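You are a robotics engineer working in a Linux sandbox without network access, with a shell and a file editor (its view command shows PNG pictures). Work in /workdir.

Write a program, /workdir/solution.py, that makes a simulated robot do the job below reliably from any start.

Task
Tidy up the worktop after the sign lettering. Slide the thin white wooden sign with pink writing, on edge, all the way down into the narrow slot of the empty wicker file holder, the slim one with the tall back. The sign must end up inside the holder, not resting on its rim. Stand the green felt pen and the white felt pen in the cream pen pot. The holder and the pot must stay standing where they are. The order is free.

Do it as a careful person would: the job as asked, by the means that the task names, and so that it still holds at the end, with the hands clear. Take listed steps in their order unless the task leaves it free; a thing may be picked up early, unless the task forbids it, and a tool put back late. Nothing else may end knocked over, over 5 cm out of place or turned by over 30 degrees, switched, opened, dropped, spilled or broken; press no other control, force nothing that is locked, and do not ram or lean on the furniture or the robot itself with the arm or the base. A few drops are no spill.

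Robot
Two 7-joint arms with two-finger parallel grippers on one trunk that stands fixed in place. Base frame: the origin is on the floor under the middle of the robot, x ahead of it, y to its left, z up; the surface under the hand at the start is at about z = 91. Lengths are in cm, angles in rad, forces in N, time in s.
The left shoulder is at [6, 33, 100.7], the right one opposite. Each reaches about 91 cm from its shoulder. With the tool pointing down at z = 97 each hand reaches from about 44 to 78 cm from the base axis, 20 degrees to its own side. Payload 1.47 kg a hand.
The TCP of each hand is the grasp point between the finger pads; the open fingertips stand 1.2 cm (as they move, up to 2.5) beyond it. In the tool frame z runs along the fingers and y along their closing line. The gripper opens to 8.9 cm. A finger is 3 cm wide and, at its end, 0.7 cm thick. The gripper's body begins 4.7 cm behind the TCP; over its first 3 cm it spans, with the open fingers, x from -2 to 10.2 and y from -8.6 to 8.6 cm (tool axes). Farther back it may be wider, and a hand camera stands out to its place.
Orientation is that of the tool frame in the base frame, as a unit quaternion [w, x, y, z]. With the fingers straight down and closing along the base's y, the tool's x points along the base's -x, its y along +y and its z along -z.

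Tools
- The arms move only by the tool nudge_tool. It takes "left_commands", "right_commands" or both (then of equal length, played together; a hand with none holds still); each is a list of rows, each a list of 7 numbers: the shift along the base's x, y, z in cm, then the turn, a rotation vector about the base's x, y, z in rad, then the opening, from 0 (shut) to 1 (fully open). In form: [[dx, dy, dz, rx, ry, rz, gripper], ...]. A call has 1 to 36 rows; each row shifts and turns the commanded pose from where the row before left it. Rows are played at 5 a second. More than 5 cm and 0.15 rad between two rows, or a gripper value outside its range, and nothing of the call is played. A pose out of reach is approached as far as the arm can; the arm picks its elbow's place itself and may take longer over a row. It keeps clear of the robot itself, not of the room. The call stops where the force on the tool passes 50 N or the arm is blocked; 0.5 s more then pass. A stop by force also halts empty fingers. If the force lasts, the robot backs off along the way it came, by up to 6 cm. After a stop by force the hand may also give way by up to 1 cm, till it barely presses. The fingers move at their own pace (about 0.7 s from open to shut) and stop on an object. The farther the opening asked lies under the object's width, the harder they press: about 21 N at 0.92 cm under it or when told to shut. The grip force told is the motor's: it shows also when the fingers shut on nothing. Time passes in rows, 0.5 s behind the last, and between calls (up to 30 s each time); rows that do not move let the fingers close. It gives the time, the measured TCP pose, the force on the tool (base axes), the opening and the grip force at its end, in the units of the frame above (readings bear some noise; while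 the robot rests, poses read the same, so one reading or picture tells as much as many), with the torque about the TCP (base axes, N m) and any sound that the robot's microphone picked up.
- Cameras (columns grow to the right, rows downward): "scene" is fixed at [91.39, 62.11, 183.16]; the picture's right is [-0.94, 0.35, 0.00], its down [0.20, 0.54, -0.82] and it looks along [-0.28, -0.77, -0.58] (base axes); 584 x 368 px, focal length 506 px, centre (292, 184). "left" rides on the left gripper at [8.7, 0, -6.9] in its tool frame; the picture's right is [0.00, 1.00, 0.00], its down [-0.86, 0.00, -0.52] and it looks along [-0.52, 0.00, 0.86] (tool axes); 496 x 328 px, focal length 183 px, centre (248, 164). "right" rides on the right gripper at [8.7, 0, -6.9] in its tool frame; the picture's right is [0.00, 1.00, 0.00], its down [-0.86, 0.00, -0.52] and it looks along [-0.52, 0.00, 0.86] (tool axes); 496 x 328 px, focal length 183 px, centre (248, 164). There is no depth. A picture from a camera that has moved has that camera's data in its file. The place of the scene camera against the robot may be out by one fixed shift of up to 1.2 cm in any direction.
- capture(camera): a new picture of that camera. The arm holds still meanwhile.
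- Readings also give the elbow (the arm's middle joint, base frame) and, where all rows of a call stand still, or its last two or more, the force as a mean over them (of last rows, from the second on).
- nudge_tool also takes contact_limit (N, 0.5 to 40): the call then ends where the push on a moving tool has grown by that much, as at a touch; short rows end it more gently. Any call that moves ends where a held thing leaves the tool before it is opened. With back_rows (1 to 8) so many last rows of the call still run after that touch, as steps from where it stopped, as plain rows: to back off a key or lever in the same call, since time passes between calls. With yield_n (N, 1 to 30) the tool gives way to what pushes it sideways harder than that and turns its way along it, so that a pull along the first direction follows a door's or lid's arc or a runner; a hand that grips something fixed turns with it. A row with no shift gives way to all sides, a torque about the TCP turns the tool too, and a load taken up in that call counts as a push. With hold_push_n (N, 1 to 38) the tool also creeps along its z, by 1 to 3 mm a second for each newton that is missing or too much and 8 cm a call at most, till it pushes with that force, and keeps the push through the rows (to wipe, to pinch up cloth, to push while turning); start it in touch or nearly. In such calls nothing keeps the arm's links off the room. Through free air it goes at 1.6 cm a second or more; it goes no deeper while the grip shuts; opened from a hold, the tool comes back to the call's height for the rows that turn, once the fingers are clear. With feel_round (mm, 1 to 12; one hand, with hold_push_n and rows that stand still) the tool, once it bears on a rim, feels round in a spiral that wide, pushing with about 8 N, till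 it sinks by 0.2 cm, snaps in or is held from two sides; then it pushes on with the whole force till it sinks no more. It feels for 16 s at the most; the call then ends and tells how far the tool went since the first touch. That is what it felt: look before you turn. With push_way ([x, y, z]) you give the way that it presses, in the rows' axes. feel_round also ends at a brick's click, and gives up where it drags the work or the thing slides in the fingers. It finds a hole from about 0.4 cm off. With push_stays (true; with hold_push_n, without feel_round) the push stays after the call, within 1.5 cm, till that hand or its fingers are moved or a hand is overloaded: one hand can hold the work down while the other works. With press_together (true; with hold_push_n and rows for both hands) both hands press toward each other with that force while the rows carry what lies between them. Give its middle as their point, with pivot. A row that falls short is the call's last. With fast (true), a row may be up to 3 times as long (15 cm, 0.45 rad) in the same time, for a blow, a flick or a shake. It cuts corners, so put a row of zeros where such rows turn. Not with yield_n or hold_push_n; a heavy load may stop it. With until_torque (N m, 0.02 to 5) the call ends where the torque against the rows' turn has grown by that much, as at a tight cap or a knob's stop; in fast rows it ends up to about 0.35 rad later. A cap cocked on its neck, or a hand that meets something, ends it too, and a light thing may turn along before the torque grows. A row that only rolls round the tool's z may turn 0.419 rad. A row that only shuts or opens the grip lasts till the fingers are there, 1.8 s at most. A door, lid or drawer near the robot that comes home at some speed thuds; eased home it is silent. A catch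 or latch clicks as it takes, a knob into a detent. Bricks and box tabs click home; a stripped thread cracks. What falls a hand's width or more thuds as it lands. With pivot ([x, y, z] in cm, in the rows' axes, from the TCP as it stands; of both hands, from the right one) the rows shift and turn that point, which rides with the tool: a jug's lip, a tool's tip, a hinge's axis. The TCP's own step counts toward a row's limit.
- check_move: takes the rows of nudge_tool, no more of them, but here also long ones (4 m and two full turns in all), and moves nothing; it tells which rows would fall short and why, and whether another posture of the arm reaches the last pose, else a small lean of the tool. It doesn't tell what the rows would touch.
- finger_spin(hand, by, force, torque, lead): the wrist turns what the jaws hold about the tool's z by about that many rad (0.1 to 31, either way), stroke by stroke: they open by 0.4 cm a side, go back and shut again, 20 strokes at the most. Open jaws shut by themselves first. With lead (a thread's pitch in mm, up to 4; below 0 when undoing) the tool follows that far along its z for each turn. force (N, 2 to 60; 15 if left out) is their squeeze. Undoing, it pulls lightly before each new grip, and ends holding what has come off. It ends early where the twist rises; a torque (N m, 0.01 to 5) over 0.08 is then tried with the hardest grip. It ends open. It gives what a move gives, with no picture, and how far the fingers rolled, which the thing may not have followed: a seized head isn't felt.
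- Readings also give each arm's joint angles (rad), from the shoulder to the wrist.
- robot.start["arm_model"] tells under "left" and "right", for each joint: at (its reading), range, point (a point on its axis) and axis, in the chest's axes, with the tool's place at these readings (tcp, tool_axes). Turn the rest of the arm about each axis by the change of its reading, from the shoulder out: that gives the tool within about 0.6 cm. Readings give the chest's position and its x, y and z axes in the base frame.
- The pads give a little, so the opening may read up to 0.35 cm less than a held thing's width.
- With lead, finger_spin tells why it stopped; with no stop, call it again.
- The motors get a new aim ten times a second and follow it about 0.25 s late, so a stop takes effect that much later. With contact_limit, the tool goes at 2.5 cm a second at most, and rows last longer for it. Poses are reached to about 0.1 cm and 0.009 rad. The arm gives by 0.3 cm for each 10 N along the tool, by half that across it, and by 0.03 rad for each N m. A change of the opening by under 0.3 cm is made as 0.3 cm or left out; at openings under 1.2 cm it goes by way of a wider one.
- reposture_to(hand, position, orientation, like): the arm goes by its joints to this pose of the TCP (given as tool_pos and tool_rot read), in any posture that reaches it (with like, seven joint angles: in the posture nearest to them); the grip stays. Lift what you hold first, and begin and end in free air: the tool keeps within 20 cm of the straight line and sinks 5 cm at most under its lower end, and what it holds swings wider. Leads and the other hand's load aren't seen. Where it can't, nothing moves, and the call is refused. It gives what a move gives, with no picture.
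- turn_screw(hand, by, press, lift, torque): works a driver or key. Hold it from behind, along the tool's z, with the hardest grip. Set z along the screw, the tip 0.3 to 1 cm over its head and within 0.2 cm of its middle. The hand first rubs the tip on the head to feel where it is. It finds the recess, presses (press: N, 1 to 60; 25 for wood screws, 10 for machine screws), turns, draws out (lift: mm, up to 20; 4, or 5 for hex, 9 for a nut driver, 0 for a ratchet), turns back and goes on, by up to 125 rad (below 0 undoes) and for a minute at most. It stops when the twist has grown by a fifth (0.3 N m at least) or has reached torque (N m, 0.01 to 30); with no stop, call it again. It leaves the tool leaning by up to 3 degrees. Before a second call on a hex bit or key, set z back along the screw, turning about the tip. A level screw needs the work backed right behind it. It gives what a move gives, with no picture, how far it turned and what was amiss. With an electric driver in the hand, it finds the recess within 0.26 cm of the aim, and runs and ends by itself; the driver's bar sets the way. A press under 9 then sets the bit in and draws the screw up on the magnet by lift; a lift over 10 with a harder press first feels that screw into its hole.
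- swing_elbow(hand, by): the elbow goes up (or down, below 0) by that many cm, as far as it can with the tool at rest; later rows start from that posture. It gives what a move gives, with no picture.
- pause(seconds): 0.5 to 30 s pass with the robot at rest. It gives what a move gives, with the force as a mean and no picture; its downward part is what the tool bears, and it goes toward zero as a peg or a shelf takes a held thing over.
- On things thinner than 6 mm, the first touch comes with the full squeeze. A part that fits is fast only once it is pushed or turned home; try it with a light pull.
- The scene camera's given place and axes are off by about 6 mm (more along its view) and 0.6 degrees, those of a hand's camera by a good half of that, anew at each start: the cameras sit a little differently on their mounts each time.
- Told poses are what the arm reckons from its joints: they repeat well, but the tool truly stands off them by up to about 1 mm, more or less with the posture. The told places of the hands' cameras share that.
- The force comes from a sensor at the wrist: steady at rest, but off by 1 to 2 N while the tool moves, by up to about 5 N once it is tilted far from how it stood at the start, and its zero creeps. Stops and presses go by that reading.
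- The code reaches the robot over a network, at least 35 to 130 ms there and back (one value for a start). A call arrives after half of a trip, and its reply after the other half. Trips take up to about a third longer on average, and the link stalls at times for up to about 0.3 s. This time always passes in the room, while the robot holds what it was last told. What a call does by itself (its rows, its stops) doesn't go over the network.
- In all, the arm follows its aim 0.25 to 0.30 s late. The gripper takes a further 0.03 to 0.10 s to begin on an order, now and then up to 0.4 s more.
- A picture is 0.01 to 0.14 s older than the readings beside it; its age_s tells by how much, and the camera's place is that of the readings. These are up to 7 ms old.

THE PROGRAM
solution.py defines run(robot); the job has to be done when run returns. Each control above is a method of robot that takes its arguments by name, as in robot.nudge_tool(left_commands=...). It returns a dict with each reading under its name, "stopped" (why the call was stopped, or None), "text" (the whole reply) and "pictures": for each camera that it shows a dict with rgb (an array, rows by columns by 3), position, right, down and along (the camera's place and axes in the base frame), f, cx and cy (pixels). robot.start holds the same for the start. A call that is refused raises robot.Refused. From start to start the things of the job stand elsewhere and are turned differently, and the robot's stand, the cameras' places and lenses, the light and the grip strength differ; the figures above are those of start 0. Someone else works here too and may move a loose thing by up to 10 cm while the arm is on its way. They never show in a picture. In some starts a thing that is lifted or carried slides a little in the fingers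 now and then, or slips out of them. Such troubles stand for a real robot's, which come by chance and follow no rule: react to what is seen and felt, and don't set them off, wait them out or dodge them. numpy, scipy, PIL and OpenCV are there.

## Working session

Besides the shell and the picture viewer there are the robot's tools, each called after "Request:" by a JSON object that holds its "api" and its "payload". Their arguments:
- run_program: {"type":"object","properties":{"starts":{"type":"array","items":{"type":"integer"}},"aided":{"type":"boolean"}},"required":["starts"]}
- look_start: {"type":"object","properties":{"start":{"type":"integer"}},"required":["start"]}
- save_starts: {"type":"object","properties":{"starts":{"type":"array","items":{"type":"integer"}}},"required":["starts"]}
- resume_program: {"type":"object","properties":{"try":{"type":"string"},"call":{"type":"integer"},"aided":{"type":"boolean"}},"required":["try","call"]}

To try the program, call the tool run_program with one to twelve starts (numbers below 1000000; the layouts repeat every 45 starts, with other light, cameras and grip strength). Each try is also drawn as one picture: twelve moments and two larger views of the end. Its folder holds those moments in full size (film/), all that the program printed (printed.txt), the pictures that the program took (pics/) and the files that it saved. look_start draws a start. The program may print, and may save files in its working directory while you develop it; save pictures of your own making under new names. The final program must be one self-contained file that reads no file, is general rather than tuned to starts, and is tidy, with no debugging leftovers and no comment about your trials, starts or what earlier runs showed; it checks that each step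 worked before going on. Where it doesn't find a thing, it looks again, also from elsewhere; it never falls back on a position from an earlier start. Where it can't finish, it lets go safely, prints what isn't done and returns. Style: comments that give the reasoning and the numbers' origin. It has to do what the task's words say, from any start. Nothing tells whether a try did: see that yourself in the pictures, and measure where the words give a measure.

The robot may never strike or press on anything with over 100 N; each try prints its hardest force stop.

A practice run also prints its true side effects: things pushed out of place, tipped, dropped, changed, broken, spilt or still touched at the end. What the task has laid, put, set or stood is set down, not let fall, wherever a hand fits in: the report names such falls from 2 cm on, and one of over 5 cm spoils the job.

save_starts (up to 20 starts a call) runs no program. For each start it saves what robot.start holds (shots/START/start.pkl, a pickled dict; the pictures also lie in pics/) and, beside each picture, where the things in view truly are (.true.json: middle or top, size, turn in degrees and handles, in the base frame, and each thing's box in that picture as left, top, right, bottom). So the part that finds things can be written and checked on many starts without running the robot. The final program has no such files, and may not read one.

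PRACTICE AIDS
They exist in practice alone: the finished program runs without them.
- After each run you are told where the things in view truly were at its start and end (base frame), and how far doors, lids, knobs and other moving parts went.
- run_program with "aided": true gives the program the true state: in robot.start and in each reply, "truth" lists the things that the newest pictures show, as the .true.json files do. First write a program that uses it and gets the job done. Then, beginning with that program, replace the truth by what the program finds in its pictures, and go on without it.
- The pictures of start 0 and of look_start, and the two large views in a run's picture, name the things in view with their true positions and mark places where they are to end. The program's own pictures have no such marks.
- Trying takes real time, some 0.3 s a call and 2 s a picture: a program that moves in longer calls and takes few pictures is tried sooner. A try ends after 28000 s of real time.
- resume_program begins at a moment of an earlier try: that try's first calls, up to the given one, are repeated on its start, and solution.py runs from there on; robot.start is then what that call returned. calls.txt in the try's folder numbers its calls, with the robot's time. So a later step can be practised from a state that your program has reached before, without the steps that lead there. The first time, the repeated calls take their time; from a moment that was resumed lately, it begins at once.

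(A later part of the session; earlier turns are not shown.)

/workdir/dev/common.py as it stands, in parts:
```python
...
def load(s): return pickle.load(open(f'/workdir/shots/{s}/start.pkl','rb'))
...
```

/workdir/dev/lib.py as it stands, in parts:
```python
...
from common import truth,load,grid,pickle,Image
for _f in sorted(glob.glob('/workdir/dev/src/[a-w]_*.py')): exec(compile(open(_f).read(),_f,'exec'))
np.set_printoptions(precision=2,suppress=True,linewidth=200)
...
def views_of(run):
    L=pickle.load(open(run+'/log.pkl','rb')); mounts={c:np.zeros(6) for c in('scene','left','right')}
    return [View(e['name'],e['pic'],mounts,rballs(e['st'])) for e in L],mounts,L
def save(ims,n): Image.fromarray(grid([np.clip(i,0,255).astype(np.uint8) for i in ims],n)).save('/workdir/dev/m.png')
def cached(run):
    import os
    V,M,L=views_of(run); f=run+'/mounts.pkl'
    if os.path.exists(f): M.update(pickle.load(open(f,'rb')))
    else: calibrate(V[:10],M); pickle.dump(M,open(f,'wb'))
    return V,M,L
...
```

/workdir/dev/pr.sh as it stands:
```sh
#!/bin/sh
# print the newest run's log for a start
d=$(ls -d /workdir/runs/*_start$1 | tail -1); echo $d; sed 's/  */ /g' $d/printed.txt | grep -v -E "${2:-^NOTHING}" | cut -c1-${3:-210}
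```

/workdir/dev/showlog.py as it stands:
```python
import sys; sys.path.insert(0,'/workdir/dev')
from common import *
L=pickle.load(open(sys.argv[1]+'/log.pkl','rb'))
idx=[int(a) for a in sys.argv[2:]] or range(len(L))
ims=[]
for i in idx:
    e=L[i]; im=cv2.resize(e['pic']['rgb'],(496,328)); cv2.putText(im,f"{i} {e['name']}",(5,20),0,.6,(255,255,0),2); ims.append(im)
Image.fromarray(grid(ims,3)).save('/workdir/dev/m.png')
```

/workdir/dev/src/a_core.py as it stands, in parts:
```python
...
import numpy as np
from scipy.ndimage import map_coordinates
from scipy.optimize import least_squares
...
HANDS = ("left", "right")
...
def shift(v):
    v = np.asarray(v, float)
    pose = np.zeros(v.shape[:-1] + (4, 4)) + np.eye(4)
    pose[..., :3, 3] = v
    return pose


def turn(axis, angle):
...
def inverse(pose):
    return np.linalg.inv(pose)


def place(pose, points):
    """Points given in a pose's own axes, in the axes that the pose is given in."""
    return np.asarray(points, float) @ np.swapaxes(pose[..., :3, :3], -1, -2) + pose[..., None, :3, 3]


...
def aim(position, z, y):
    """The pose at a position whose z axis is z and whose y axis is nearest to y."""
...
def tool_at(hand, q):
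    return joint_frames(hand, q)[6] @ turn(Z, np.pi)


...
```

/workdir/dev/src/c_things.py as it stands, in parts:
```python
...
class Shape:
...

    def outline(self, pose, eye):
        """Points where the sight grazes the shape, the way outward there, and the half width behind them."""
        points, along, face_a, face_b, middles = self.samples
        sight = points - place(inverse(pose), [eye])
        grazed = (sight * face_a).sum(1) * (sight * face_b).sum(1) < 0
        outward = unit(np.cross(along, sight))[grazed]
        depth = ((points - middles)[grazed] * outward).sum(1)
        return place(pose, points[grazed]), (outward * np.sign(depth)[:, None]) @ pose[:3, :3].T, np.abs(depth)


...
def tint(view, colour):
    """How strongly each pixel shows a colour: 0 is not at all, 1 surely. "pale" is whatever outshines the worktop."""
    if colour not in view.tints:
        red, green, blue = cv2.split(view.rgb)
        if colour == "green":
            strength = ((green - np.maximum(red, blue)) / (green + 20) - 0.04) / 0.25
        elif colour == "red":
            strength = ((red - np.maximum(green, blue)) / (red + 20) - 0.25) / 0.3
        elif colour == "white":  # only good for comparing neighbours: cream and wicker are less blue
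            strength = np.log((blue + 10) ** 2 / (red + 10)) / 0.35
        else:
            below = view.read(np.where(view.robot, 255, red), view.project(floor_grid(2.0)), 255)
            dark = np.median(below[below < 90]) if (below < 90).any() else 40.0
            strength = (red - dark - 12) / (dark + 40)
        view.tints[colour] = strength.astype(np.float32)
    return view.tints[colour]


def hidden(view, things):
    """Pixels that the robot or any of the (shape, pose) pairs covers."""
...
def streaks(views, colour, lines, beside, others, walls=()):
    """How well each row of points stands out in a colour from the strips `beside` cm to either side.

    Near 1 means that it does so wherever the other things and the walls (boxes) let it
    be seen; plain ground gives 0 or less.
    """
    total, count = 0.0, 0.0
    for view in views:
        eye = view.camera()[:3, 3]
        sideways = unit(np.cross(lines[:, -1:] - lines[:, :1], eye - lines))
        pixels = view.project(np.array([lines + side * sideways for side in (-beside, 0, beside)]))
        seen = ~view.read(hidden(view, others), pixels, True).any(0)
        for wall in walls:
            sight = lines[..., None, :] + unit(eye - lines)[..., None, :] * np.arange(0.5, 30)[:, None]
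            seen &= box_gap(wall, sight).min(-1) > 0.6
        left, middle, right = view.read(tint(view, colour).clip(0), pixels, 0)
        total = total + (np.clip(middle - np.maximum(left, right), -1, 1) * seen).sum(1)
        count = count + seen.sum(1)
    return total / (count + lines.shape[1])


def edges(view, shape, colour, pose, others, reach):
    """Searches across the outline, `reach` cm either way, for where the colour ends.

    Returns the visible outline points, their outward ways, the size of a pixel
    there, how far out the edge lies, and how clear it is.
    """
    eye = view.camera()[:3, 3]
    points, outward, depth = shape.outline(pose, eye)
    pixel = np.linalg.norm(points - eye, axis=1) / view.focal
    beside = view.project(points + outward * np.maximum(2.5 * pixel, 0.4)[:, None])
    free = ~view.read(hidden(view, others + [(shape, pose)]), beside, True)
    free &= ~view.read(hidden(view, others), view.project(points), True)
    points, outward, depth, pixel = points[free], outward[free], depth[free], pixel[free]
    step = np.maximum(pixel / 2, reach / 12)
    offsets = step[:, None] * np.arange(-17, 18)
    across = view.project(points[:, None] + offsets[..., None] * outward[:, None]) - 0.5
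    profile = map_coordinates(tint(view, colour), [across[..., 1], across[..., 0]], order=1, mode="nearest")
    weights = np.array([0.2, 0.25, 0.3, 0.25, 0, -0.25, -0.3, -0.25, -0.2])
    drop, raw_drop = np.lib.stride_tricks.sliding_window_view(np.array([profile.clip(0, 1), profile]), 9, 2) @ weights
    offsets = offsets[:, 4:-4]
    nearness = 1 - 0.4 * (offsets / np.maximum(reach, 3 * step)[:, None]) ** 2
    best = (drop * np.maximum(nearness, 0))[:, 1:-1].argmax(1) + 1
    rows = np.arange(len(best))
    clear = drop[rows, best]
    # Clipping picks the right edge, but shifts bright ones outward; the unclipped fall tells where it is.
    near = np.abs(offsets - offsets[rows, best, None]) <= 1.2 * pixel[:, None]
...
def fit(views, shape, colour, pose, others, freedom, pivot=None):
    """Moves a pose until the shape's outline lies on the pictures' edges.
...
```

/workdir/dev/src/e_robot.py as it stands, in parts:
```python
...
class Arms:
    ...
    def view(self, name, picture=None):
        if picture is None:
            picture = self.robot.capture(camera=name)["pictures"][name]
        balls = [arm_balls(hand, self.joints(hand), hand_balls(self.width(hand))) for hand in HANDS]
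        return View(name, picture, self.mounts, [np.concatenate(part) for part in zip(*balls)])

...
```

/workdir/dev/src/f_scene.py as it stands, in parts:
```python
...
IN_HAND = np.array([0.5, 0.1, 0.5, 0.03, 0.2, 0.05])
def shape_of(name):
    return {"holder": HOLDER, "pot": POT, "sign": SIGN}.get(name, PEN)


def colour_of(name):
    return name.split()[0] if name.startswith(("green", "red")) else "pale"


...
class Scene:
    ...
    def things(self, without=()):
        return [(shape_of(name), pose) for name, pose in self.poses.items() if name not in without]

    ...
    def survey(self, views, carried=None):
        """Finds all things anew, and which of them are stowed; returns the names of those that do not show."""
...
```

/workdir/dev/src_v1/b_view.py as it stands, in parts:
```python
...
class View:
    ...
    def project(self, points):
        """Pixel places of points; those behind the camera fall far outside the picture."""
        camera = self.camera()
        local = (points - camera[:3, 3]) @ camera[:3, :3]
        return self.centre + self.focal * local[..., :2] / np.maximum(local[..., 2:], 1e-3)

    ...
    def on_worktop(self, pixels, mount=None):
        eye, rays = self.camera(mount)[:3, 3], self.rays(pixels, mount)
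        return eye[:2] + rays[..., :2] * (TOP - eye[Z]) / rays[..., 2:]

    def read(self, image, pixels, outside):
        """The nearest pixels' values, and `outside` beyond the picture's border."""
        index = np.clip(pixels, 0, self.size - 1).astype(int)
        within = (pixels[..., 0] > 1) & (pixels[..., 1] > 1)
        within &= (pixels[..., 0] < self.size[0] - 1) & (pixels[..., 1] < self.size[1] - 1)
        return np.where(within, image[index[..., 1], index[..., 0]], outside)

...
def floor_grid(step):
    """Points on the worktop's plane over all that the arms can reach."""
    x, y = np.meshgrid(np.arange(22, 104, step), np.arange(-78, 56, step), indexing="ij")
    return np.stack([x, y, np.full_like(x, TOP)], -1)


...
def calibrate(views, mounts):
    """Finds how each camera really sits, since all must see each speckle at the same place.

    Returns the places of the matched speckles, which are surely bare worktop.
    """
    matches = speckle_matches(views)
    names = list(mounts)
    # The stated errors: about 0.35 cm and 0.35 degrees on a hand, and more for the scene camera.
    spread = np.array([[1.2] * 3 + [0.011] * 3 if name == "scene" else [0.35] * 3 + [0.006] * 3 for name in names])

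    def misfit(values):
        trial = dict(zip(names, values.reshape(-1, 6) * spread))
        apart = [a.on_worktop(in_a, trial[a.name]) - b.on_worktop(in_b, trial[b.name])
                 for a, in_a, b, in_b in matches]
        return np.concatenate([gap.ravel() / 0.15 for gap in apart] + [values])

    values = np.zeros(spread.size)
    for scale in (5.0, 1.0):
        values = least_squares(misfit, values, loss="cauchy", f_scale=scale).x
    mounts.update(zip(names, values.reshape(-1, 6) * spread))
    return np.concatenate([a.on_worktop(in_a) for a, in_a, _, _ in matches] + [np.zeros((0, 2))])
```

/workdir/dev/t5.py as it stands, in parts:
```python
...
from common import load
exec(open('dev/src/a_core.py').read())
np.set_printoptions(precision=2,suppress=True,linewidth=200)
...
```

View /workdir/runs/021_start6/pics/000_scene.png

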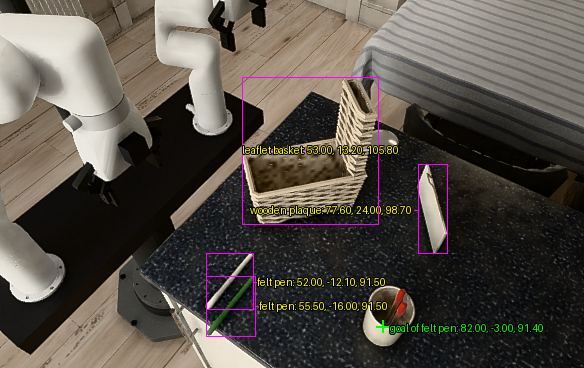

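```bash
cd /workdir; sh dev/pr.sh 6 >/dev/null; sed 's/  */ /g' runs/020_start6/printed.txt | cut -c1-190 | head -70; ls runs/020_start6
```

```text
[39|45] find holder 0.85 <[53.04 13.22 91. ] x[ 0.75 -0.66 0. ] z[0. 0. 1.]> [0.85 0.75 0.39]
[39|45] find pot 0.91 <[82.13 -2.91 91. ] x[ 1. -0.04 0. ] z[0. 0. 1.]> [0.91 0.37 0.24]
[39|45] find sign 0.90 <[79.02 25.02 91. ] x[-0.58 0.82 0. ] z[0. 0. 1.]> [0.9 0.56 0.55] ERR [ 0.06 0.05 -0.04] true yaw 125.0 tilt 0
[39|45] inpot red pen 1 0.63 [ 83.73 -3.31 105.6 ] TRUE ['[55.5, -16.0, 91.5] y0.0 t89', '[52.0, -12.1, 91.5] y0.0 t89']
[39|45] inpot red pen 2 0.55 [ 82.33 -1.31 105.6 ] TRUE ['[55.5, -16.0, 91.5] y0.0 t89', '[52.0, -12.1, 91.5] y0.0 t89']
[39|45] find green pen 0.96 <[ 55.59 -15.72 91.55] x[-0. 0. -1.] z[-0. 1. 0.]> [0.96 0.93 0.78] ERR [0.09 0.28 0.05] true yaw 0.0 tilt 89
[39|45] find white pen 0.95 <[ 52.05 -12.03 91.55] x[-0. 0. -1.] z[-0. 1. 0.]> [0.95 0.95 0.36] ERR [0.05 0.07 0.05] true yaw 0.0 tilt 89
[39|45] plan 1.68 right 1.00 [ 0.97 0. -0.25] [-0.02 0.08 0.11 1.87 0.26 1.18 1.56] [ 0.09 0.47 0.25 1.58 -0.35 -0.31 0.27]
[48|60] find green pen 0.87 <[ 55.52 -15.82 91.55] x[-0. 0. -1.] z[ 0. -1. -0.]> [0.87 0.8 0.8 ] ERR [0.02 0.18 0.05] true yaw 0.0 tilt 89
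[53|63] find green pen 0.87 <[ 55.49 -15.79 91.55] x[-0. 0. -1.] z[ 0. -1. -0.]> [0.87 0.8 0.75] ERR [-0.01 0.21 0.05] true yaw 0.0 tilt 89
[54|65] shut green pen 1.09 [0.3, 0.0, 0.1] TRUE ['[55.6, -16.0, 91.5] y0.0 t89', '[52.0, -12.1, 91.5] y0.0 t89', '[83.6, -3.4, 98.5] y167.0 t0', '[82.4, -1.4, 98.5] y167.0 t0']
[58|67] hold green pen 0.92 <[ 55.54 -15.73 96.59] x[ 0.01 0. -1. ] z[-0. -1. -0.]> 1 [0.15 0.01] ERR [ 0.04 0.27 -0.01] true yaw 1.0 tilt 89
[58|67] plan2 0.89 True [ 0.1 0.46 0.27 1.59 -0.22 -0.32 0.13] [80.82 -5.19 98.45]
 stopped: stopped (right hand): the held thing left the tool; the commanded pose is now the measured one
The green pen: it slipped out of the fingers.
[59|70] TROUBLE green pen TRUE ['[69.6, -43.7, 6.2] y77.0 t53', '[52.0, -12.1, 91.5] y0.0 t89', '[83.6, -3.4, 98.5] y167.0 t0', '[82.4, -1.4, 98.5] y167.0 t0']
[64|74] find green pen 0.01 <[81.17 40.68 91.55] x[ 0. -0. -1.] z[ 0.74 -0.67 0. ]> [0. 0.01 0. ] ERR [-1.23 42.08 -6.95] true yaw 167.0 tilt 0
[91|104] find holder 0.95 <[53.1 13.25 91. ] x[ 0.75 -0.66 0. ] z[0. 0. 1.]> [0.95 0.88 0.47]
[91|104] find pot 1.00 <[82.15 -2.94 91. ] x[ 1. -0.01 0. ] z[0. 0. 1.]> [1. 0.93 0.34]
[91|104] find sign 0.97 <[79.04 24.99 91. ] x[-0.58 0.81 0. ] z[0. 0. 1.]> [0.97 0.9 0.55] ERR [ 0.07 0.01 -0.04] true yaw 125.0 tilt 0
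[91|104] inpot red pen 1 0.61 [ 83.95 -3.34 105.6 ] TRUE ['[76.1, -65.5, 0.5] y-171.0 t89', '[52.0, -12.1, 91.5] y0.0 t89']
[91|104] inpot red pen 2 0.54 [ 82.55 -1.34 105.6 ] TRUE ['[76.1, -65.5, 0.5] y-171.0 t89', '[52.0, -12.1, 91.5] y0.0 t89']
[91|104] find green pen 0.00 <[74.38 34.08 91.55] x[ 0. 0. -1.] z[0.58 0.81 0. ]> [0. 0. 0.] ERR [22.38 46.18 0.05] true yaw 0.0 tilt 89
[91|104] inpot green pen 0.01 [ 86.35 -2.34 105.6 ] TRUE ['[76.1, -65.5, 0.5] y-171.0 t89', '[52.0, -12.1, 91.5] y0.0 t89']
[91|104] find white pen 1.00 <[ 52.04 -12.02 91.55] x[-0. 0. -1.] z[-0. 1. 0.]> [1. 0.93 0.93] ERR [0.04 0.08 0.05] true yaw 0.0 tilt 89
[118|135] find holder 0.95 <[53.08 13.27 91. ] x[ 0.75 -0.66 0. ] z[0. 0. 1.]> [0.95 0.88 0.48]
[118|135] find pot 1.02 <[82.13 -2.93 91. ] x[ 1. -0.01 0. ] z[0. 0. 1.]> [1.02 0.95 0.35]
[118|135] find sign 0.96 <[79.02 24.99 91. ] x[-0.58 0.81 0. ] z[0. 0. 1.]> [0.96 0.89 0.55] ERR [ 0.06 0.02 -0.04] true yaw 125.0 tilt 0
[118|135] inpot red pen 1 0.71 [ 83.73 -3.33 105.6 ] TRUE ['[76.1, -65.5, 0.5] y-171.0 t89', '[52.0, -12.1, 91.5] y0.0 t89']
[118|135] inpot red pen 2 0.69 [ 82.33 -1.33 105.6 ] TRUE ['[76.1, -65.5, 0.5] y-171.0 t89', '[52.0, -12.1, 91.5] y0.0 t89']
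[118|135] find green pen 0.00 <[78.55 23.7 91.55] x[-0. 0. -1.] z[-0.6 0.8 0. ]> [0. 0. 0.] ERR [26.55 35.8 0.05] true yaw 0.0 tilt 89
[118|135] inpot green pen 0.00 [ 86.53 -2.53 105.6 ] TRUE ['[76.1, -65.5, 0.5] y-171.0 t89', '[52.0, -12.1, 91.5] y0.0 t89']
[118|135] find white pen 1.02 <[ 52.02 -12.02 91.55] x[-0. 0. -1.] z[-0. 1. 0.]> [1.02 0.95 0.95] ERR [0.02 0.08 0.05] true yaw 0.0 tilt 89
[118|135] plan 2.00 right 1.00 [ 0.97 0. -0.25] [-0.64 -0.04 0.8 1.99 0.3 1.15 1.62] [ 0.12 0.45 0.23 1.62 -0.34 -0.36 0.18]
[127|149] find white pen 0.94 <[ 52.01 -11.99 91.55] x[-0. 0. -1.] z[ 0. -1. -0.]> [0.94 0.87 0.87] ERR [0.01 0.11 0.05] true yaw 0.0 tilt 89
[132|153] find white pen 0.92 <[ 52. -11.97 91.55] x[ 0. 0. -1.] z[-0. -1. -0.]> [0.92 0.85 0.85] ERR [0. 0.13 0.05] true yaw 0.0 tilt 89
[133|155] shut white pen 1.09 [0.2, -0.1, 0.1] TRUE ['[52.1, -12.1, 91.5] y0.0 t89', '[82.4, -1.4, 98.5] y167.0 t0', '[83.6, -3.4, 98.5] y167.0 t0']
[137|157] hold white pen 0.79 <[ 51.98 -11.87 96.69] x[ 0. -0.02 -1. ] z[-0. -1. 0.02]> 1 [0.05 0.02] ERR [-0.02 0.13 0.09] true yaw 0.0 tilt 89
[137|157] plan2 1.02 True [ 0.13 0.44 0.24 1.61 -0.34 -0.32 0.18] [79.6 -3.61 98.45]
[145|163] hold white pen 0.93 <[ 79.79 -3.53 113.86] x[0.89 0.46 0.06] z[-0.07 0.01 1. ]> 1 [0.22 0.06] ERR [ 0.09 -0.03 -0.14] true yaw 117.0 tilt 4
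[145|163] find pot 0.93 <[82.12 -2.9 91. ] x[ 1. -0.01 0. ] z[0. 0. 1.]> [0.93 0.87 0.86] ERR [0.12 0.1 0. ] true yaw 77.0 tilt 0
 stopped: stopped in row 9 (right hand): the force on the tool changed by as much as was asked; the commanded pose now l
[148|174] down white pen True <[79.6 -3.55 98.35] x[0.88 0.45 0.12] z[-0.11 -0.04 0.99]> [ 0.02 -0.01 -0.11] [0.1, -0.7, 0.1] ERR [ 0.1 0.05 -0.15] true yaw 116.0 tilt 7
[151|174] find pot 0.92 <[82.1 -2.89 91. ] x[ 1. -0.01 0. ] z[0. 0. 1.]> [0.92 0.87 0.87] ERR [0.1 0.11 0. ] true yaw 77.0 tilt 0
[153|178] plan 6.65 left 0.40 [-0.87 -0.31 -0.39] [-0.26 0.48 0.01 1.49 -1.76 -0.79 0.66] [ 0.94 0.27 -0.01 1.41 -1.12 1.83 1.07]
[166|193] find sign 0.95 <[79.01 25.02 91. ] x[-0.58 0.82 0. ] z[0. 0. 1.]> [0.95 0.88 0.85] ERR [ 0.04 0.06 -0.04] true yaw 125.0 tilt 0
[171|197] find sign 0.90 <[78.99 25.02 91. ] x[-0.58 0.82 0. ] z[0. 0. 1.]> [0.9 0.83 0.74] ERR [ 0.02 0.06 -0.04] true yaw 125.0 tilt 0
[172|199] shut sign 0.40 [0.9, -0.3, -0.1] TRUE ['[77.7, 24.1, 98.7] y125.0 t0']
[176|201] hold sign 0.99 <[79.13 25.11 96.11] x[-0.58 0.82 0.01] z[-0. -0.01 1. ]> 1 [0.21 0.02] ERR [0.04 0.06 0.05] true yaw 125.0 tilt 0
[176|201] plan2 5.08 True [ 1.06 0.27 -0.17 1.42 -1.08 1.8 1.07] [52.72 12.86 91.6 ]
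 stopped: stopped (left hand): the held thing left the tool; the commanded pose is now the measured one
The sign: it slipped out of the fingers.
[179|206] TROUBLE sign TRUE ['[90.2, 35.0, 93.0] y159.0 t90']
[183|208] find sign 0.83 <[87.75 28.13 91.3 ] x[-0.94 0.34 0. ] z[0.34 0.94 0. ]> [0.27 0.83 0.6 ] ERR [ 0.19 0.32 -0.03] true yaw 159.0 tilt 90
[211|244] find holder 0.95 <[53.07 13.26 91. ] x[ 0.75 -0.67 0. ] z[0. 0. 1.]> [0.95 0.88 0.69]
[211|244] find pot 0.98 <[82.13 -2.93 91. ] x[ 1. -0.01 0. ] z[0. 0. 1.]> [0.98 0.91 0.33]
[211|244] find sign 0.99 <[87.74 28. 91.3 ] x[-0.94 0.35 0. ] z[0.35 0.94 0. ]> [0.99 0.92 0.57] ERR [ 0.21 0.18 -0.03] true yaw 159.0 tilt 90
[211|244] inpot red pen 1 0.62 [ 83.93 -3.33 105.6 ] TRUE ['[79.3, -3.6, 98.5] y116.0 t8']
[211|244] inpot red pen 2 0.45 [ 82.53 -1.33 105.6 ] TRUE ['[79.3, -3.6, 98.5] y116.0 t8']
[211|244] find green pen 0.00 <[85.5 28. 91.55] x[-0. 0. -1.] z[-0.95 0.31 0. ]> [0. 0. 0.] ERR [ 6.2 31.6 -6.95] true yaw 116.0 tilt 8
[211|244] inpot green pen 0.01 [ 79.73 -2.33 105.6 ] TRUE ['[79.3, -3.6, 98.5] y116.0 t8']
[211|244] inpot white pen 0.56 [ 78.73 -4.73 105.6 ] TRUE ['[79.3, -3.6, 98.5] y116.0 t8']
[238|278] find holder 0.95 <[53.07 13.27 91. ] x[ 0.75 -0.67 0. ] z[0. 0. 1.]> [0.95 0.88 0.42]
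[238|278] find pot 1.00 <[82.13 -2.91 91. ] x[ 1. -0.01 0. ] z[0. 0. 1.]> [1. 0.94 0.33]
[238|278] find sign 0.99 <[87.72 28. 91.3 ] x[-0.94 0.35 0. ] z[0.35 0.94 0. ]> [0.99 0.92 0.57] ERR [ 0.19 0.18 -0.03] true yaw 159.0 tilt 90
[238|278] inpot red pen 1 0.71 [ 83.73 -3.31 105.6 ] TRUE ['[79.3, -3.6, 98.5] y116.0 t8']
[238|278] inpot red pen 2 0.65 [ 82.33 -1.31 105.6 ] TRUE ['[79.3, -3.6, 98.5] y116.0 t8']
[238|278] find green pen 0.00 <[85.94 27.87 91.55] x[-0. 0. -1.] z[-0.91 0.41 0. ]> [0. 0. 0.] ERR [ 6.64 31.47 -6.95] true yaw 116.0 tilt 8
[238|278] inpot green pen 0.00 [ 80.73 -3.11 105.6 ] TRUE ['[79.3, -3.6, 98.5] y116.0 t8']
[238|278] inpot white pen 0.67 [ 78.53 -4.71 105.6 ] TRUE ['[79.3, -3.6, 98.5] y116.0 t8']
calls.txt
film
film.png
log.pkl
pics
printed.txt
solution.pysed: can't read /workdir/runs/021_start6/printed.txt: No such file or directory
```

```bash
cd /workdir; sed 's/  */ /g' runs/020_start2/printed.txt | grep -E "hold |TROUBLE|down|plan" | cut -c1-190 | head -24; python - <<'E'
import pickle
L=pickle.load(open('/workdir/runs/020_start2/log.pkl','rb'))
print([(i,e['name'][0],e['call']) for i,e in enumerate(L)][36:66])
E
```

```text
[36|42] plan 1.58 right 1.00 [ 0.97 0. -0.25] [-0.12 0.08 0.21 1.87 0.25 1.19 1.56] [ 0.19 0.17 0.24 1.91 -0.05 -0.24 0.13]
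[55|66] hold green pen 0.95 <[ 55.49 -15.93 96.75] x[-0. -0.03 -1. ] z[ 0. -1. 0.03]> 1 [0.2 0.03] ERR [-0.01 0.07 0.25] true yaw 0.0 tilt 89
[55|66] plan2 1.09 True [ 0.06 0.13 0.32 2. -0.3 -0.37 0.3 ] [69.13 -3. 98.45]
[63|72] hold green pen 0.79 <[ 69.46 -2.98 113.69] x[0.88 0.46 0.06] z[-0.03 -0.07 1. ]> 1 [0.39 0.04] ERR [-0.14 0.22 -0.01] true yaw 117.0 tilt 6
[66|82] down green pen True <[69.17 -3.11 98.53] x[0.89 0.45 0.08] z[-0.03 -0.12 0.99]> [ 0.03 -0.11 0.06] [1.5, -0.6, -3.8] ERR [-0.13 0.09 0.03] true yaw 117.0 tilt 9
[71|86] plan 2.65 right 1.00 [1. 0. 0.] [ 0.05 0.21 0.52 1.71 -0.11 1.25 -0.97] [-0.13 0.93 0.52 0.79 1.21 1.39 -1.54]
[89|102] hold white pen 0.64 <[ 51.97 -12.46 96.34] x[ 0.01 -0.02 -1. ] z[-0.01 1. -0.02]> 17 [0.32 0.02] ERR [-0.03 -0.36 -0.06] true yaw 0.0 tilt 89
[89|102] plan2 2.54 True [-0.17 0.95 0.62 0.8 1.14 1.36 -1.55] [72.35 -1.28 98.45]
[97|108] hold white pen 0.59 <[ 72.48 -1.75 114.11] x[-0.05 1. -0.02] z[0.09 0.02 1. ]> 17 [0.54 0.06] ERR [-0.02 -0.15 -0.19] true yaw 3.0 tilt 173
[100|119] down white pen True <[72.46 -1.36 98.2 ] x[-0.05 1. 0.04] z[ 0.11 -0.03 0.99]> [ 0.02 -0. -0.25] [0.8, -3.0, -4.1] ERR [ 0.06 -0.06 -0.3 ] true yaw 3.0 tilt 171
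[105|123] plan 10.59 left 0.40 [ 0.26 -0.6 -0.76] [ 0.66 0.84 -0.84 0.78 -0.04 1.37 -0.77] [ 0.94 -0.75 -0.7 2.09 -0.26 0.97 -2.19]
[127|144] hold sign 0.90 <[80.47 30.47 95.68] x[-0.55 0.83 0.01] z[ 0. -0.01 1. ]> 1 [0.41 0.01] ERR [ 0.1 -0.21 -0.36] true yaw 123.0 tilt 0
[127|144] plan2 2.57 True [ 0.95 -0.75 -0.7 2.08 -0.26 0.99 -2.19] [53.28 27.19 91.6 ]
[138|157] hold sign 0.23 <[ 52.82 27.04 105.09] x[0.84 0.54 0.02] z[-0.02 -0.01 1. ]> 17 [0.2 0.02] ERR [-0.11 -0.22 -0.35] true yaw 32.0 tilt 0
[138|157] TROUBLE sign TRUE ['[51.9, 28.6, 113.1] y32.0 t0']
[159|177] hold sign 0.26 <[ 52.87 26.88 104.9 ] x[0.84 0.54 0.01] z[-0.01 -0.01 1. ]> 17 [0.41 0.02] ERR [-0.03 -0.35 -0.54] true yaw 32.0 tilt 0
[159|177] TROUBLE sign TRUE ['[51.9, 28.6, 113.1] y32.0 t0']
[179|196] hold sign 0.24 <[ 52.88 27.02 105.03] x[0.84 0.55 0.03] z[-0.02 -0.01 1. ]> 17 [0.35 0.04] ERR [-0.1 -0.27 -0.42] true yaw 32.0 tilt 0
[179|196] TROUBLE sign TRUE ['[51.9, 28.6, 113.1] y32.0 t0']
[199|216] hold sign 0.23 <[ 52.84 26.89 104.92] x[0.84 0.53 0.01] z[-0.01 -0. 1. ]> 17 [0.39 0.02] ERR [-0.03 -0.32 -0.53] true yaw 32.0 tilt 0
[199|216] TROUBLE sign TRUE ['[51.9, 28.6, 113.1] y32.0 t0']
[219|236] hold sign 0.24 <[ 52.87 27.01 105.04] x[0.84 0.54 0.02] z[-0.02 -0.01 1. ]> 17 [0.31 0.03] ERR [-0.1 -0.26 -0.41] true yaw 32.0 tilt 0
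[219|236] TROUBLE sign TRUE ['[51.9, 28.6, 113.1] y32.0 t0']
[239|256] hold sign 0.24 <[ 52.88 27.02 105.05] x[0.84 0.54 0.02] z[-0.02 -0.01 1. ]> 17 [0.32 0.03] ERR [-0.11 -0.26 -0.4 ] true yaw 32.0 tilt 0
[(36, 'r', 97), (37, 's', 101), (38, 'l', 102), (39, 'r', 103), (40, 's', 115), (41, 'l', 116), (42, 'r', 117), (43, 's', 120), (44, 'l', 121), (45, 'r', 122), (46, 's', 125), (47, 'l', 126), (48, 'r', 127), (49, 's', 136), (50, 'l', 137), (51, 'r', 138), (52, 'l', 140), (53, 'r', 147), (54, 'r', 151), (55, 'r', 155), (56, 's', 156), (57, 's', 157), (58, 'l', 158), (59, 'r', 159), (60, 'l', 161), (61, 'r', 167), (62, 'r', 171), (63, 'r', 175), (64, 's', 176), (65, 's', 177)]
```

```bash
cd /workdir; python dev/showlog.py runs/020_start2 46 47 48 49 50 51 53 54 55
```

```text
(no output)
```

View /workdir/dev/m.png

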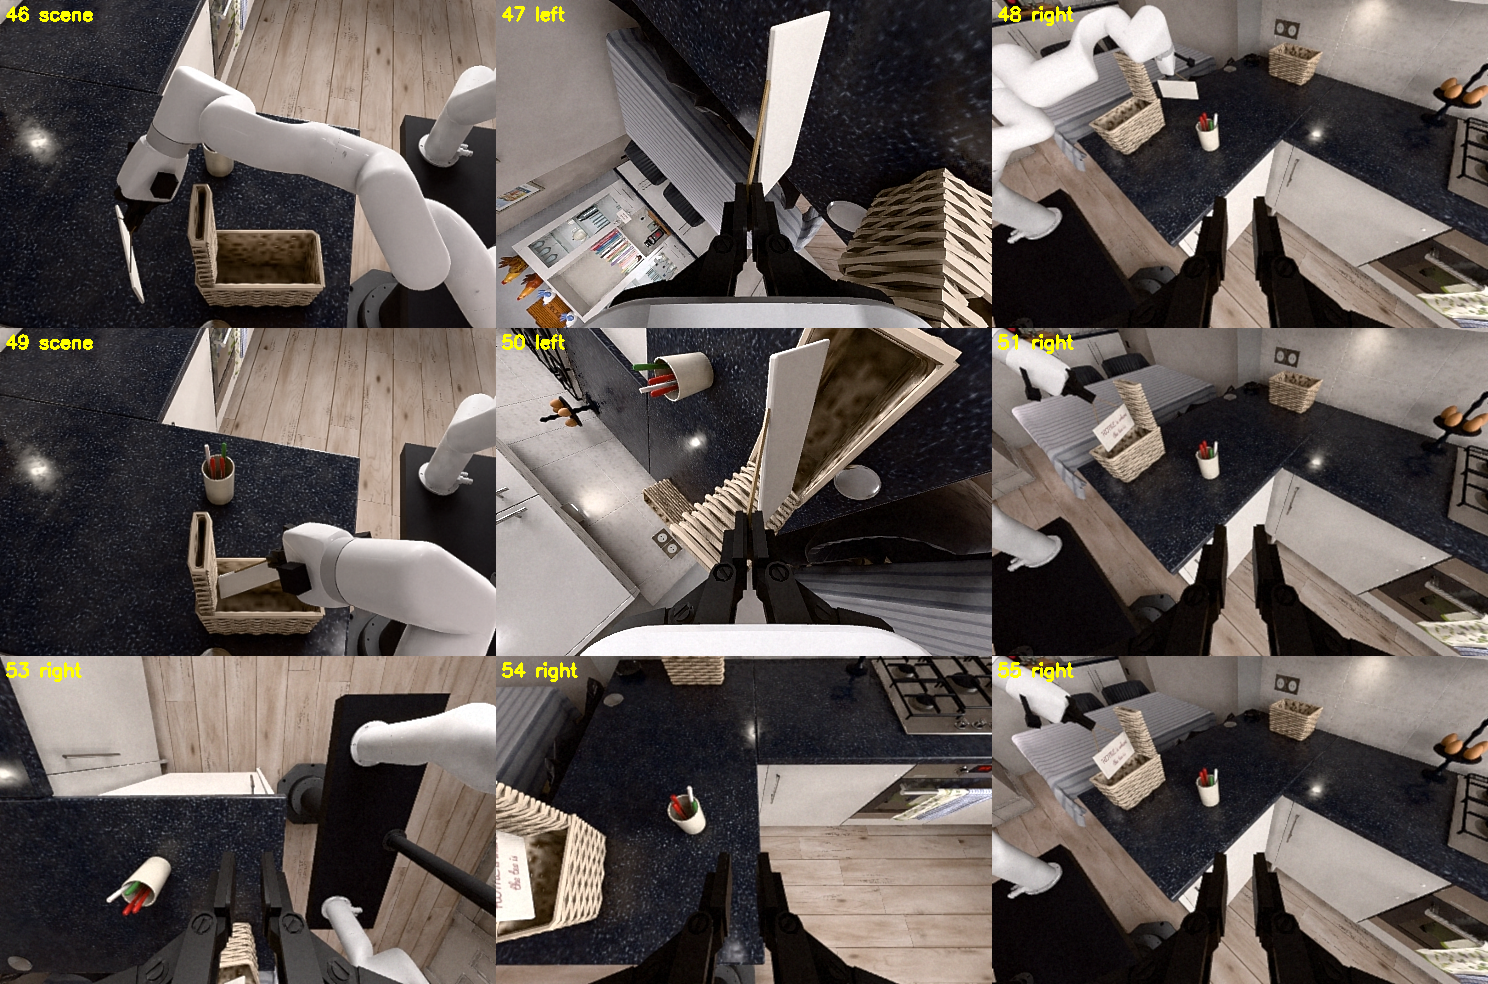

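```bash
cd /workdir; cat > dev/t23.py <<'E'
exec(open('/workdir/dev/lib.py').read())
from scipy.ndimage import distance_transform_edt, binary_fill_holes
ims=[]
for run in sys.argv[1:]:
    V,M,L=views_of(run); V=V[:10]; bare=calibrate(V,M); S=Scene(); S.survey(V)
    g=floor_grid(1.0); tot=0;cnt=0
    for v in V:
        val=v.read(np.where(hidden(v,S.things()),-1,cv2.blur(tint(v,'pale').clip(0,1),(3,3))),v.project(g),-1)
        tot=tot+np.maximum(val,0); cnt=cnt+(val>=0)
    top=(tot<0.25*cnt)
    im=np.zeros(g.shape); im[...,0]=top*120; im[...,2]=(cnt==0)*200
    for p in bare: im[int(p[0]-22),int(p[1]+78),1]=255
    ims.append(cv2.resize(im,None,fx=4,fy=4,interpolation=0))
save(ims,3)
E
ls -d runs/01[4-7]*/log.pkl | head -30 | tr '\n' ' '; OMP_NUM_THREADS=1 python dev/t23.py runs/020_start6 runs/020_start2 runs/020_start42 runs/019_start16 runs/017_start25 runs/017_start26 runs/017_start40 runs/017_start7 runs/017_start9
```

```text
runs/014_start26/log.pkl runs/016_start4/log.pkl runs/017_start0/log.pkl runs/017_start10/log.pkl runs/017_start11/log.pkl runs/017_start16/log.pkl runs/017_start21/log.pkl runs/017_start25/log.pkl runs/017_start26/log.pkl runs/017_start27/log.pkl runs/017_start37/log.pkl runs/017_start40/log.pkl runs/017_start7/log.pkl runs/017_start9/log.pkl 
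```

View /workdir/dev/m.png

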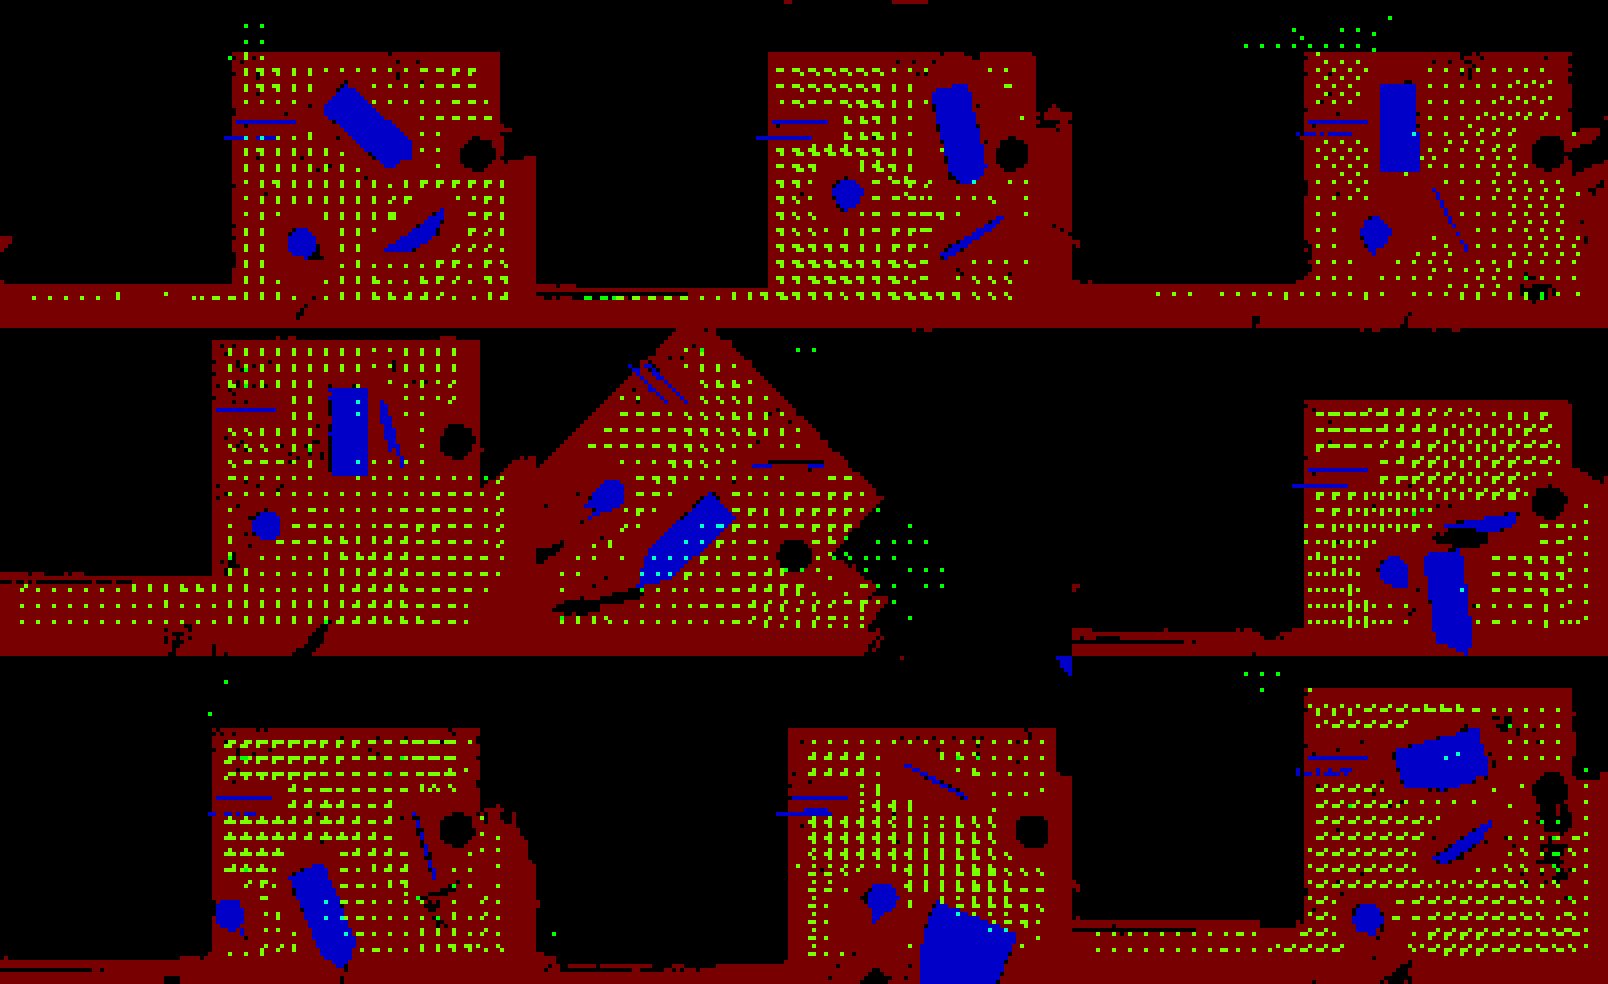

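```bash
cd /workdir; sed -n '52,66p;136,146p;176,180p' runs/020_start6/calls.txt | cut -c1-250; python - <<'E'
import re,glob,numpy as np
rows=[]
for f in glob.glob('/workdir/runs/020*/calls.txt')+glob.glob('/workdir/runs/019*/calls.txt'):
    print(f,len(open(f).readlines()))
E
```

```text
52 63.5 s capture
53 63.5 s capture
54 65.2 s nudge_tool
55 67.2 s nudge_tool
56 67.3 s capture
57 67.4 s capture
58 67.5 s capture
59 69.5 s reposture_to
60 71.5 s pause
61 74.1 s nudge_tool
62 74.2 s capture
63 74.2 s capture
64 74.3 s capture
65 75.8 s reposture_to
66 77.5 s reposture_to
136 157.1 s capture
137 157.2 s capture
138 158.8 s reposture_to
139 159.9 s reposture_to
140 161.1 s reposture_to
141 162.3 s reposture_to
142 163.4 s reposture_to
143 163.5 s capture
144 163.6 s capture
145 163.7 s capture
146 164.8 s nudge_tool
176 201.6 s capture
177 203.4 s reposture_to
178 204.7 s reposture_to
179 206.0 s reposture_to
180 208.0 s pause
/workdir/runs/020_start42/calls.txt 182
/workdir/runs/020_start2/calls.txt 276
/workdir/runs/020_start6/calls.txt 982
/workdir/runs/019_start16/calls.txt 155
```

```bash
cd /workdir; cp -r dev/src dev/src_v2; python - <<'E'
import re
def sub(f,a,b,n=1):
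    s=open('dev/src/'+f).read(); assert s.count(a)>=1,(f,a); open('dev/src/'+f,'w').write(s.replace(a,b,n))
sub('a_core.py','from scipy.ndimage import map_coordinates','from scipy.ndimage import distance_transform_edt, map_coordinates')
# bare: only matches that agree
sub('b_view.py','''    return np.concatenate([a.on_worktop(in_a) for a, in_a, _, _ in matches] + [np.zeros((0, 2))])''',
'''    return np.concatenate([a.on_worktop(in_a)[np.linalg.norm(a.on_worktop(in_a) - b.on_worktop(in_b), axis=1) < 0.25]
                           for a, in_a, b, in_b in matches] + [np.zeros((0, 2))])''')
# depth-aware outline
sub('c_things.py','''    def outline(self, pose, eye):''','''    def blocks(self, pose, eye, points):
        """Whether the shape stands between an eye and each of some points."""
        eye, points = place(inverse(pose), [eye])[0], place(inverse(pose), points)
        blocked = np.zeros(len(points), bool)
        for normals, offsets in self.planes:
            rate = (points - eye) @ normals.T
            crossing = (offsets - normals @ eye) / np.where(rate == 0, 1e-9, rate)
            blocked |= np.where(rate < 0, crossing, 0).max(1) < np.where(rate < 0, 1, crossing).min(1).clip(max=1)
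        return blocked

    def outline(self, pose, eye):''')
sub('c_things.py','''    beside = view.project(points + outward * np.maximum(2.5 * pixel, 0.4)[:, None])
    free = ~view.read(hidden(view, others + [(shape, pose)]), beside, True)
    free &= ~view.read(hidden(view, others), view.project(points), True)
    points, outward, depth, pixel = points[free], outward[free], depth[free], pixel[free]
    step = np.maximum(pixel / 2, reach / 12)
    offsets = step[:, None] * np.arange(-17, 18)
    across = view.project(points[:, None] + offsets[..., None] * outward[:, None]) - 0.5
    profile = map_coordinates(tint(view, colour), [across[..., 1], across[..., 0]], order=1, mode="nearest")
''','''    beside = points + outward * np.maximum(2.5 * pixel, 0.4)[:, None]
    free = ~view.read(hidden(view, [(shape, pose)]), view.project(beside), True)
    free &= ~view.read(view.robot, view.project(points), True)
    for other, at in others:
        free &= ~(other.blocks(at, eye, points) | other.blocks(at, eye, beside))
    backed = view.read(hidden(view, others), view.project(np.array([points, beside])), True).any(0)
    if colour == "pale":
        free &= ~backed
    points, outward, depth, pixel, backed = (part[free] for part in (points, outward, depth, pixel, backed))
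    step = np.maximum(pixel / 2, reach / 12)
    offsets = step[:, None] * np.arange(-17, 18)
    across = np.moveaxis(view.project(points[:, None] + offsets[..., None] * outward[:, None])[..., ::-1] - 0.5, -1, 0)
    profile = map_coordinates(tint(view, colour), across, order=1, mode="nearest")
    if colour == "white":  # in front of another pale thing, only the step in whiteness tells the edge
        white = map_coordinates(tint(view, "whiter"), across, order=1, mode="nearest")
        profile[backed] = np.minimum(profile, white - white.max(1, keepdims=True) + 1.3)[backed]
''')
sub('c_things.py','''        elif colour == "white":  # only good''','''        elif colour == "whiter":  # only good''')
sub('c_things.py','''        left, middle, right = view.read(tint(view, colour).clip(0), pixels, 0)''','''        left, middle, right = view.read(tint(view, "whiter" if colour == "white" else colour).clip(0), pixels, 0)''')
sub('f_scene.py','''    return name.split()[0] if name.startswith(("green", "red")) else "pale"''','''    return {"holder": "pale", "pot": "pale", "sign": "white"}.get(name, name.split()[0])''')
E
cat > dev/t24.py <<'E'
exec(open('/workdir/dev/lib.py').read())
import re
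# replay the hold measurements of a run from its printed log
for run in sys.argv[1:]:
    V,M,L=cached(run); S=Scene(); S.survey(V[:10])
    for line in open(run+'/printed.txt'):
        m=re.match(r'\[(\d+)\|\d+\] hold (sign|\w+ pen) ([\d.]+) <\[(.*?)\] x\[(.*?)\] z\[(.*?)\]>.*ERR \[(.*?)\]',line)
        if not m: continue
        c=int(m[1]); name=m[2]; p,x,z,err=[np.array(m[k].split(),float) for k in(4,5,6,7)]
        P=aim(p-err,z,np.cross(z,x)); idx=[i for i,e in enumerate(L) if c-3<e['call']<=c]
        if len(idx)<3: continue
        st=L[idx[0]]['st']; hand=[h for h in HANDS if st[h+'_grasp_force']>5 and st[h+'_opening']>.2][0]
        tool=tool_at(hand,st[hand+'_joint angles']); pads=tool@shift((0,0,1.5)); vs=[V[i] for i in idx]
        out=[]
        for slide,swing in((0,0),(.8,0),(0,.12),(-.5,-.1)):
            g=pads@shift((slide,0,0))@turn(Y,swing)@inverse(pads)@P
            pose,share,n=fit(vs,shape_of(name),colour_of(name),g,S.things([name]),IN_HAND,pads)
            out.append(f"{share:.2f}/{n} {pose[:3,3]-P[:3,3]}")
        print(run[-3:],c,name[:5],m[3],*out)
        if c>170 and run.endswith('t2'): break
E
OMP_NUM_THREADS=1 python dev/t24.py runs/020_start2 runs/020_start6 runs/020_start42 runs/019_start16 | sed 's/  */ /g'
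```

```text
rt2 55 green 0.95 0.85/72 [-0.02 0.03 0.24] 0.82/72 [ 0.01 -0.15 0.12] 0.85/72 [-0.02 0.02 0.24] 0.87/74 [-0.02 0.11 0.25]
rt2 63 green 0.79 0.77/74 [-0.13 0.19 0.1 ] 0.78/71 [-0.13 0.17 0.24] 0.77/74 [-0.13 0.19 0.1 ] 0.78/75 [-0.13 0.19 -0.05]
rt2 89 white 0.64 0.47/9 [-0.03 -0.12 0.12] 0.50/10 [-0.03 0.24 0.27] 0.48/13 [-0.04 -0.1 -0.04] 0.42/9 [-0.02 -0.43 0.31]
rt2 97 white 0.59 0.54/71 [-0.04 -0.12 -0.03] 0.50/68 [-0.05 -0.1 0.27] 0.55/70 [-0.06 -0.1 0.03] 0.51/69 [-0.02 -0.19 -0.43]
rt2 127 sign 0.90 0.84/219 [ 0.09 -0.22 -0.33] 0.83/221 [ 0.08 -0.21 -0.32] 0.84/219 [ 0.09 -0.22 -0.33] 0.84/220 [ 0.09 -0.23 -0.33]
rt2 138 sign 0.23 0.50/225 [-0.17 -0.28 -0.34] 0.49/222 [-0.15 -0.27 -0.34] 0.50/222 [-0.19 -0.28 -0.3 ] 0.48/222 [-0.17 -0.29 -0.35]
rt2 159 sign 0.26 0.50/222 [-0.15 -0.28 -0.36] 0.50/222 [-0.16 -0.28 -0.33] 0.52/222 [-0.18 -0.29 -0.32] 0.52/221 [-0.15 -0.29 -0.35]
rt2 179 sign 0.24 0.50/218 [-0.25 -0.34 -0.39] 0.48/223 [-0.24 -0.33 -0.37] 0.50/221 [-0.26 -0.34 -0.38] 0.49/220 [-0.24 -0.34 -0.38]
rt6 58 green 0.92 0.87/66 [ 0.01 0.25 -0.01] 0.87/67 [ 0.02 0.19 -0. ] 0.87/66 [ 0.01 0.25 -0.01] 0.87/68 [ 0.01 0.28 -0.02]
rt6 137 white 0.79 0.77/56 [-0.02 0.12 0.08] 0.78/58 [-0.01 0.06 0.09] 0.77/56 [-0.02 0.12 0.08] 0.76/57 [-0.02 0.16 0.07]
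rt6 145 white 0.93 0.87/73 [ 0.04 0.08 -0.1 ] 0.86/71 [0.02 0.07 0.02] 0.87/72 [ 0.04 0.08 -0.1 ] 0.88/73 [ 0.04 0.09 -0.14]
rt6 176 sign 0.99 0.89/189 [0.04 0.07 0.06] 0.89/191 [0.03 0.07 0.09] 0.89/189 [0.05 0.06 0.06] 0.89/190 [0.05 0.07 0.05]
t42 58 green 0.50 0.53/64 [-0.04 0. -0.02] 0.53/65 [-0.02 -0.05 -0.01] 0.53/64 [-0.04 0. -0.03] 0.53/64 [-0.04 0.02 -0.02]
t42 70 green 0.88 0.76/80 [-0.09 0.07 -0.23] 0.75/78 [-0.07 -0.07 0.17] 0.75/79 [-0.1 0.09 -0.23] 0.77/80 [-0.12 0.14 -0.29]
t42 98 white 0.71 0.58/57 [-0.07 -0.22 0.17] 0.57/55 [-0.06 -0.24 0.16] 0.58/57 [-0.07 -0.21 0.17] 0.59/56 [-0.1 -0.06 0.1 ]
t42 108 white 0.91 0.86/80 [-0.03 -0.14 0.13] 0.86/77 [-0.03 -0.15 0.2 ] 0.86/80 [-0.03 -0.14 0.13] 0.86/76 [-0.04 -0.11 0.08]
t42 136 sign 0.94 0.84/248 [-0.19 -0.03 -0. ] 0.85/249 [-0.19 -0.03 0.01] 0.84/248 [-0.19 -0.03 -0. ] 0.84/248 [-0.19 -0.03 -0. ]
t42 143 sign 0.58 0.61/284 [-0.05 -0.67 0.21] 0.62/282 [-0.04 -0.66 0.21] 0.61/283 [-0.05 -0.67 0.21] 0.61/284 [-0.05 -0.67 0.2 ]
```

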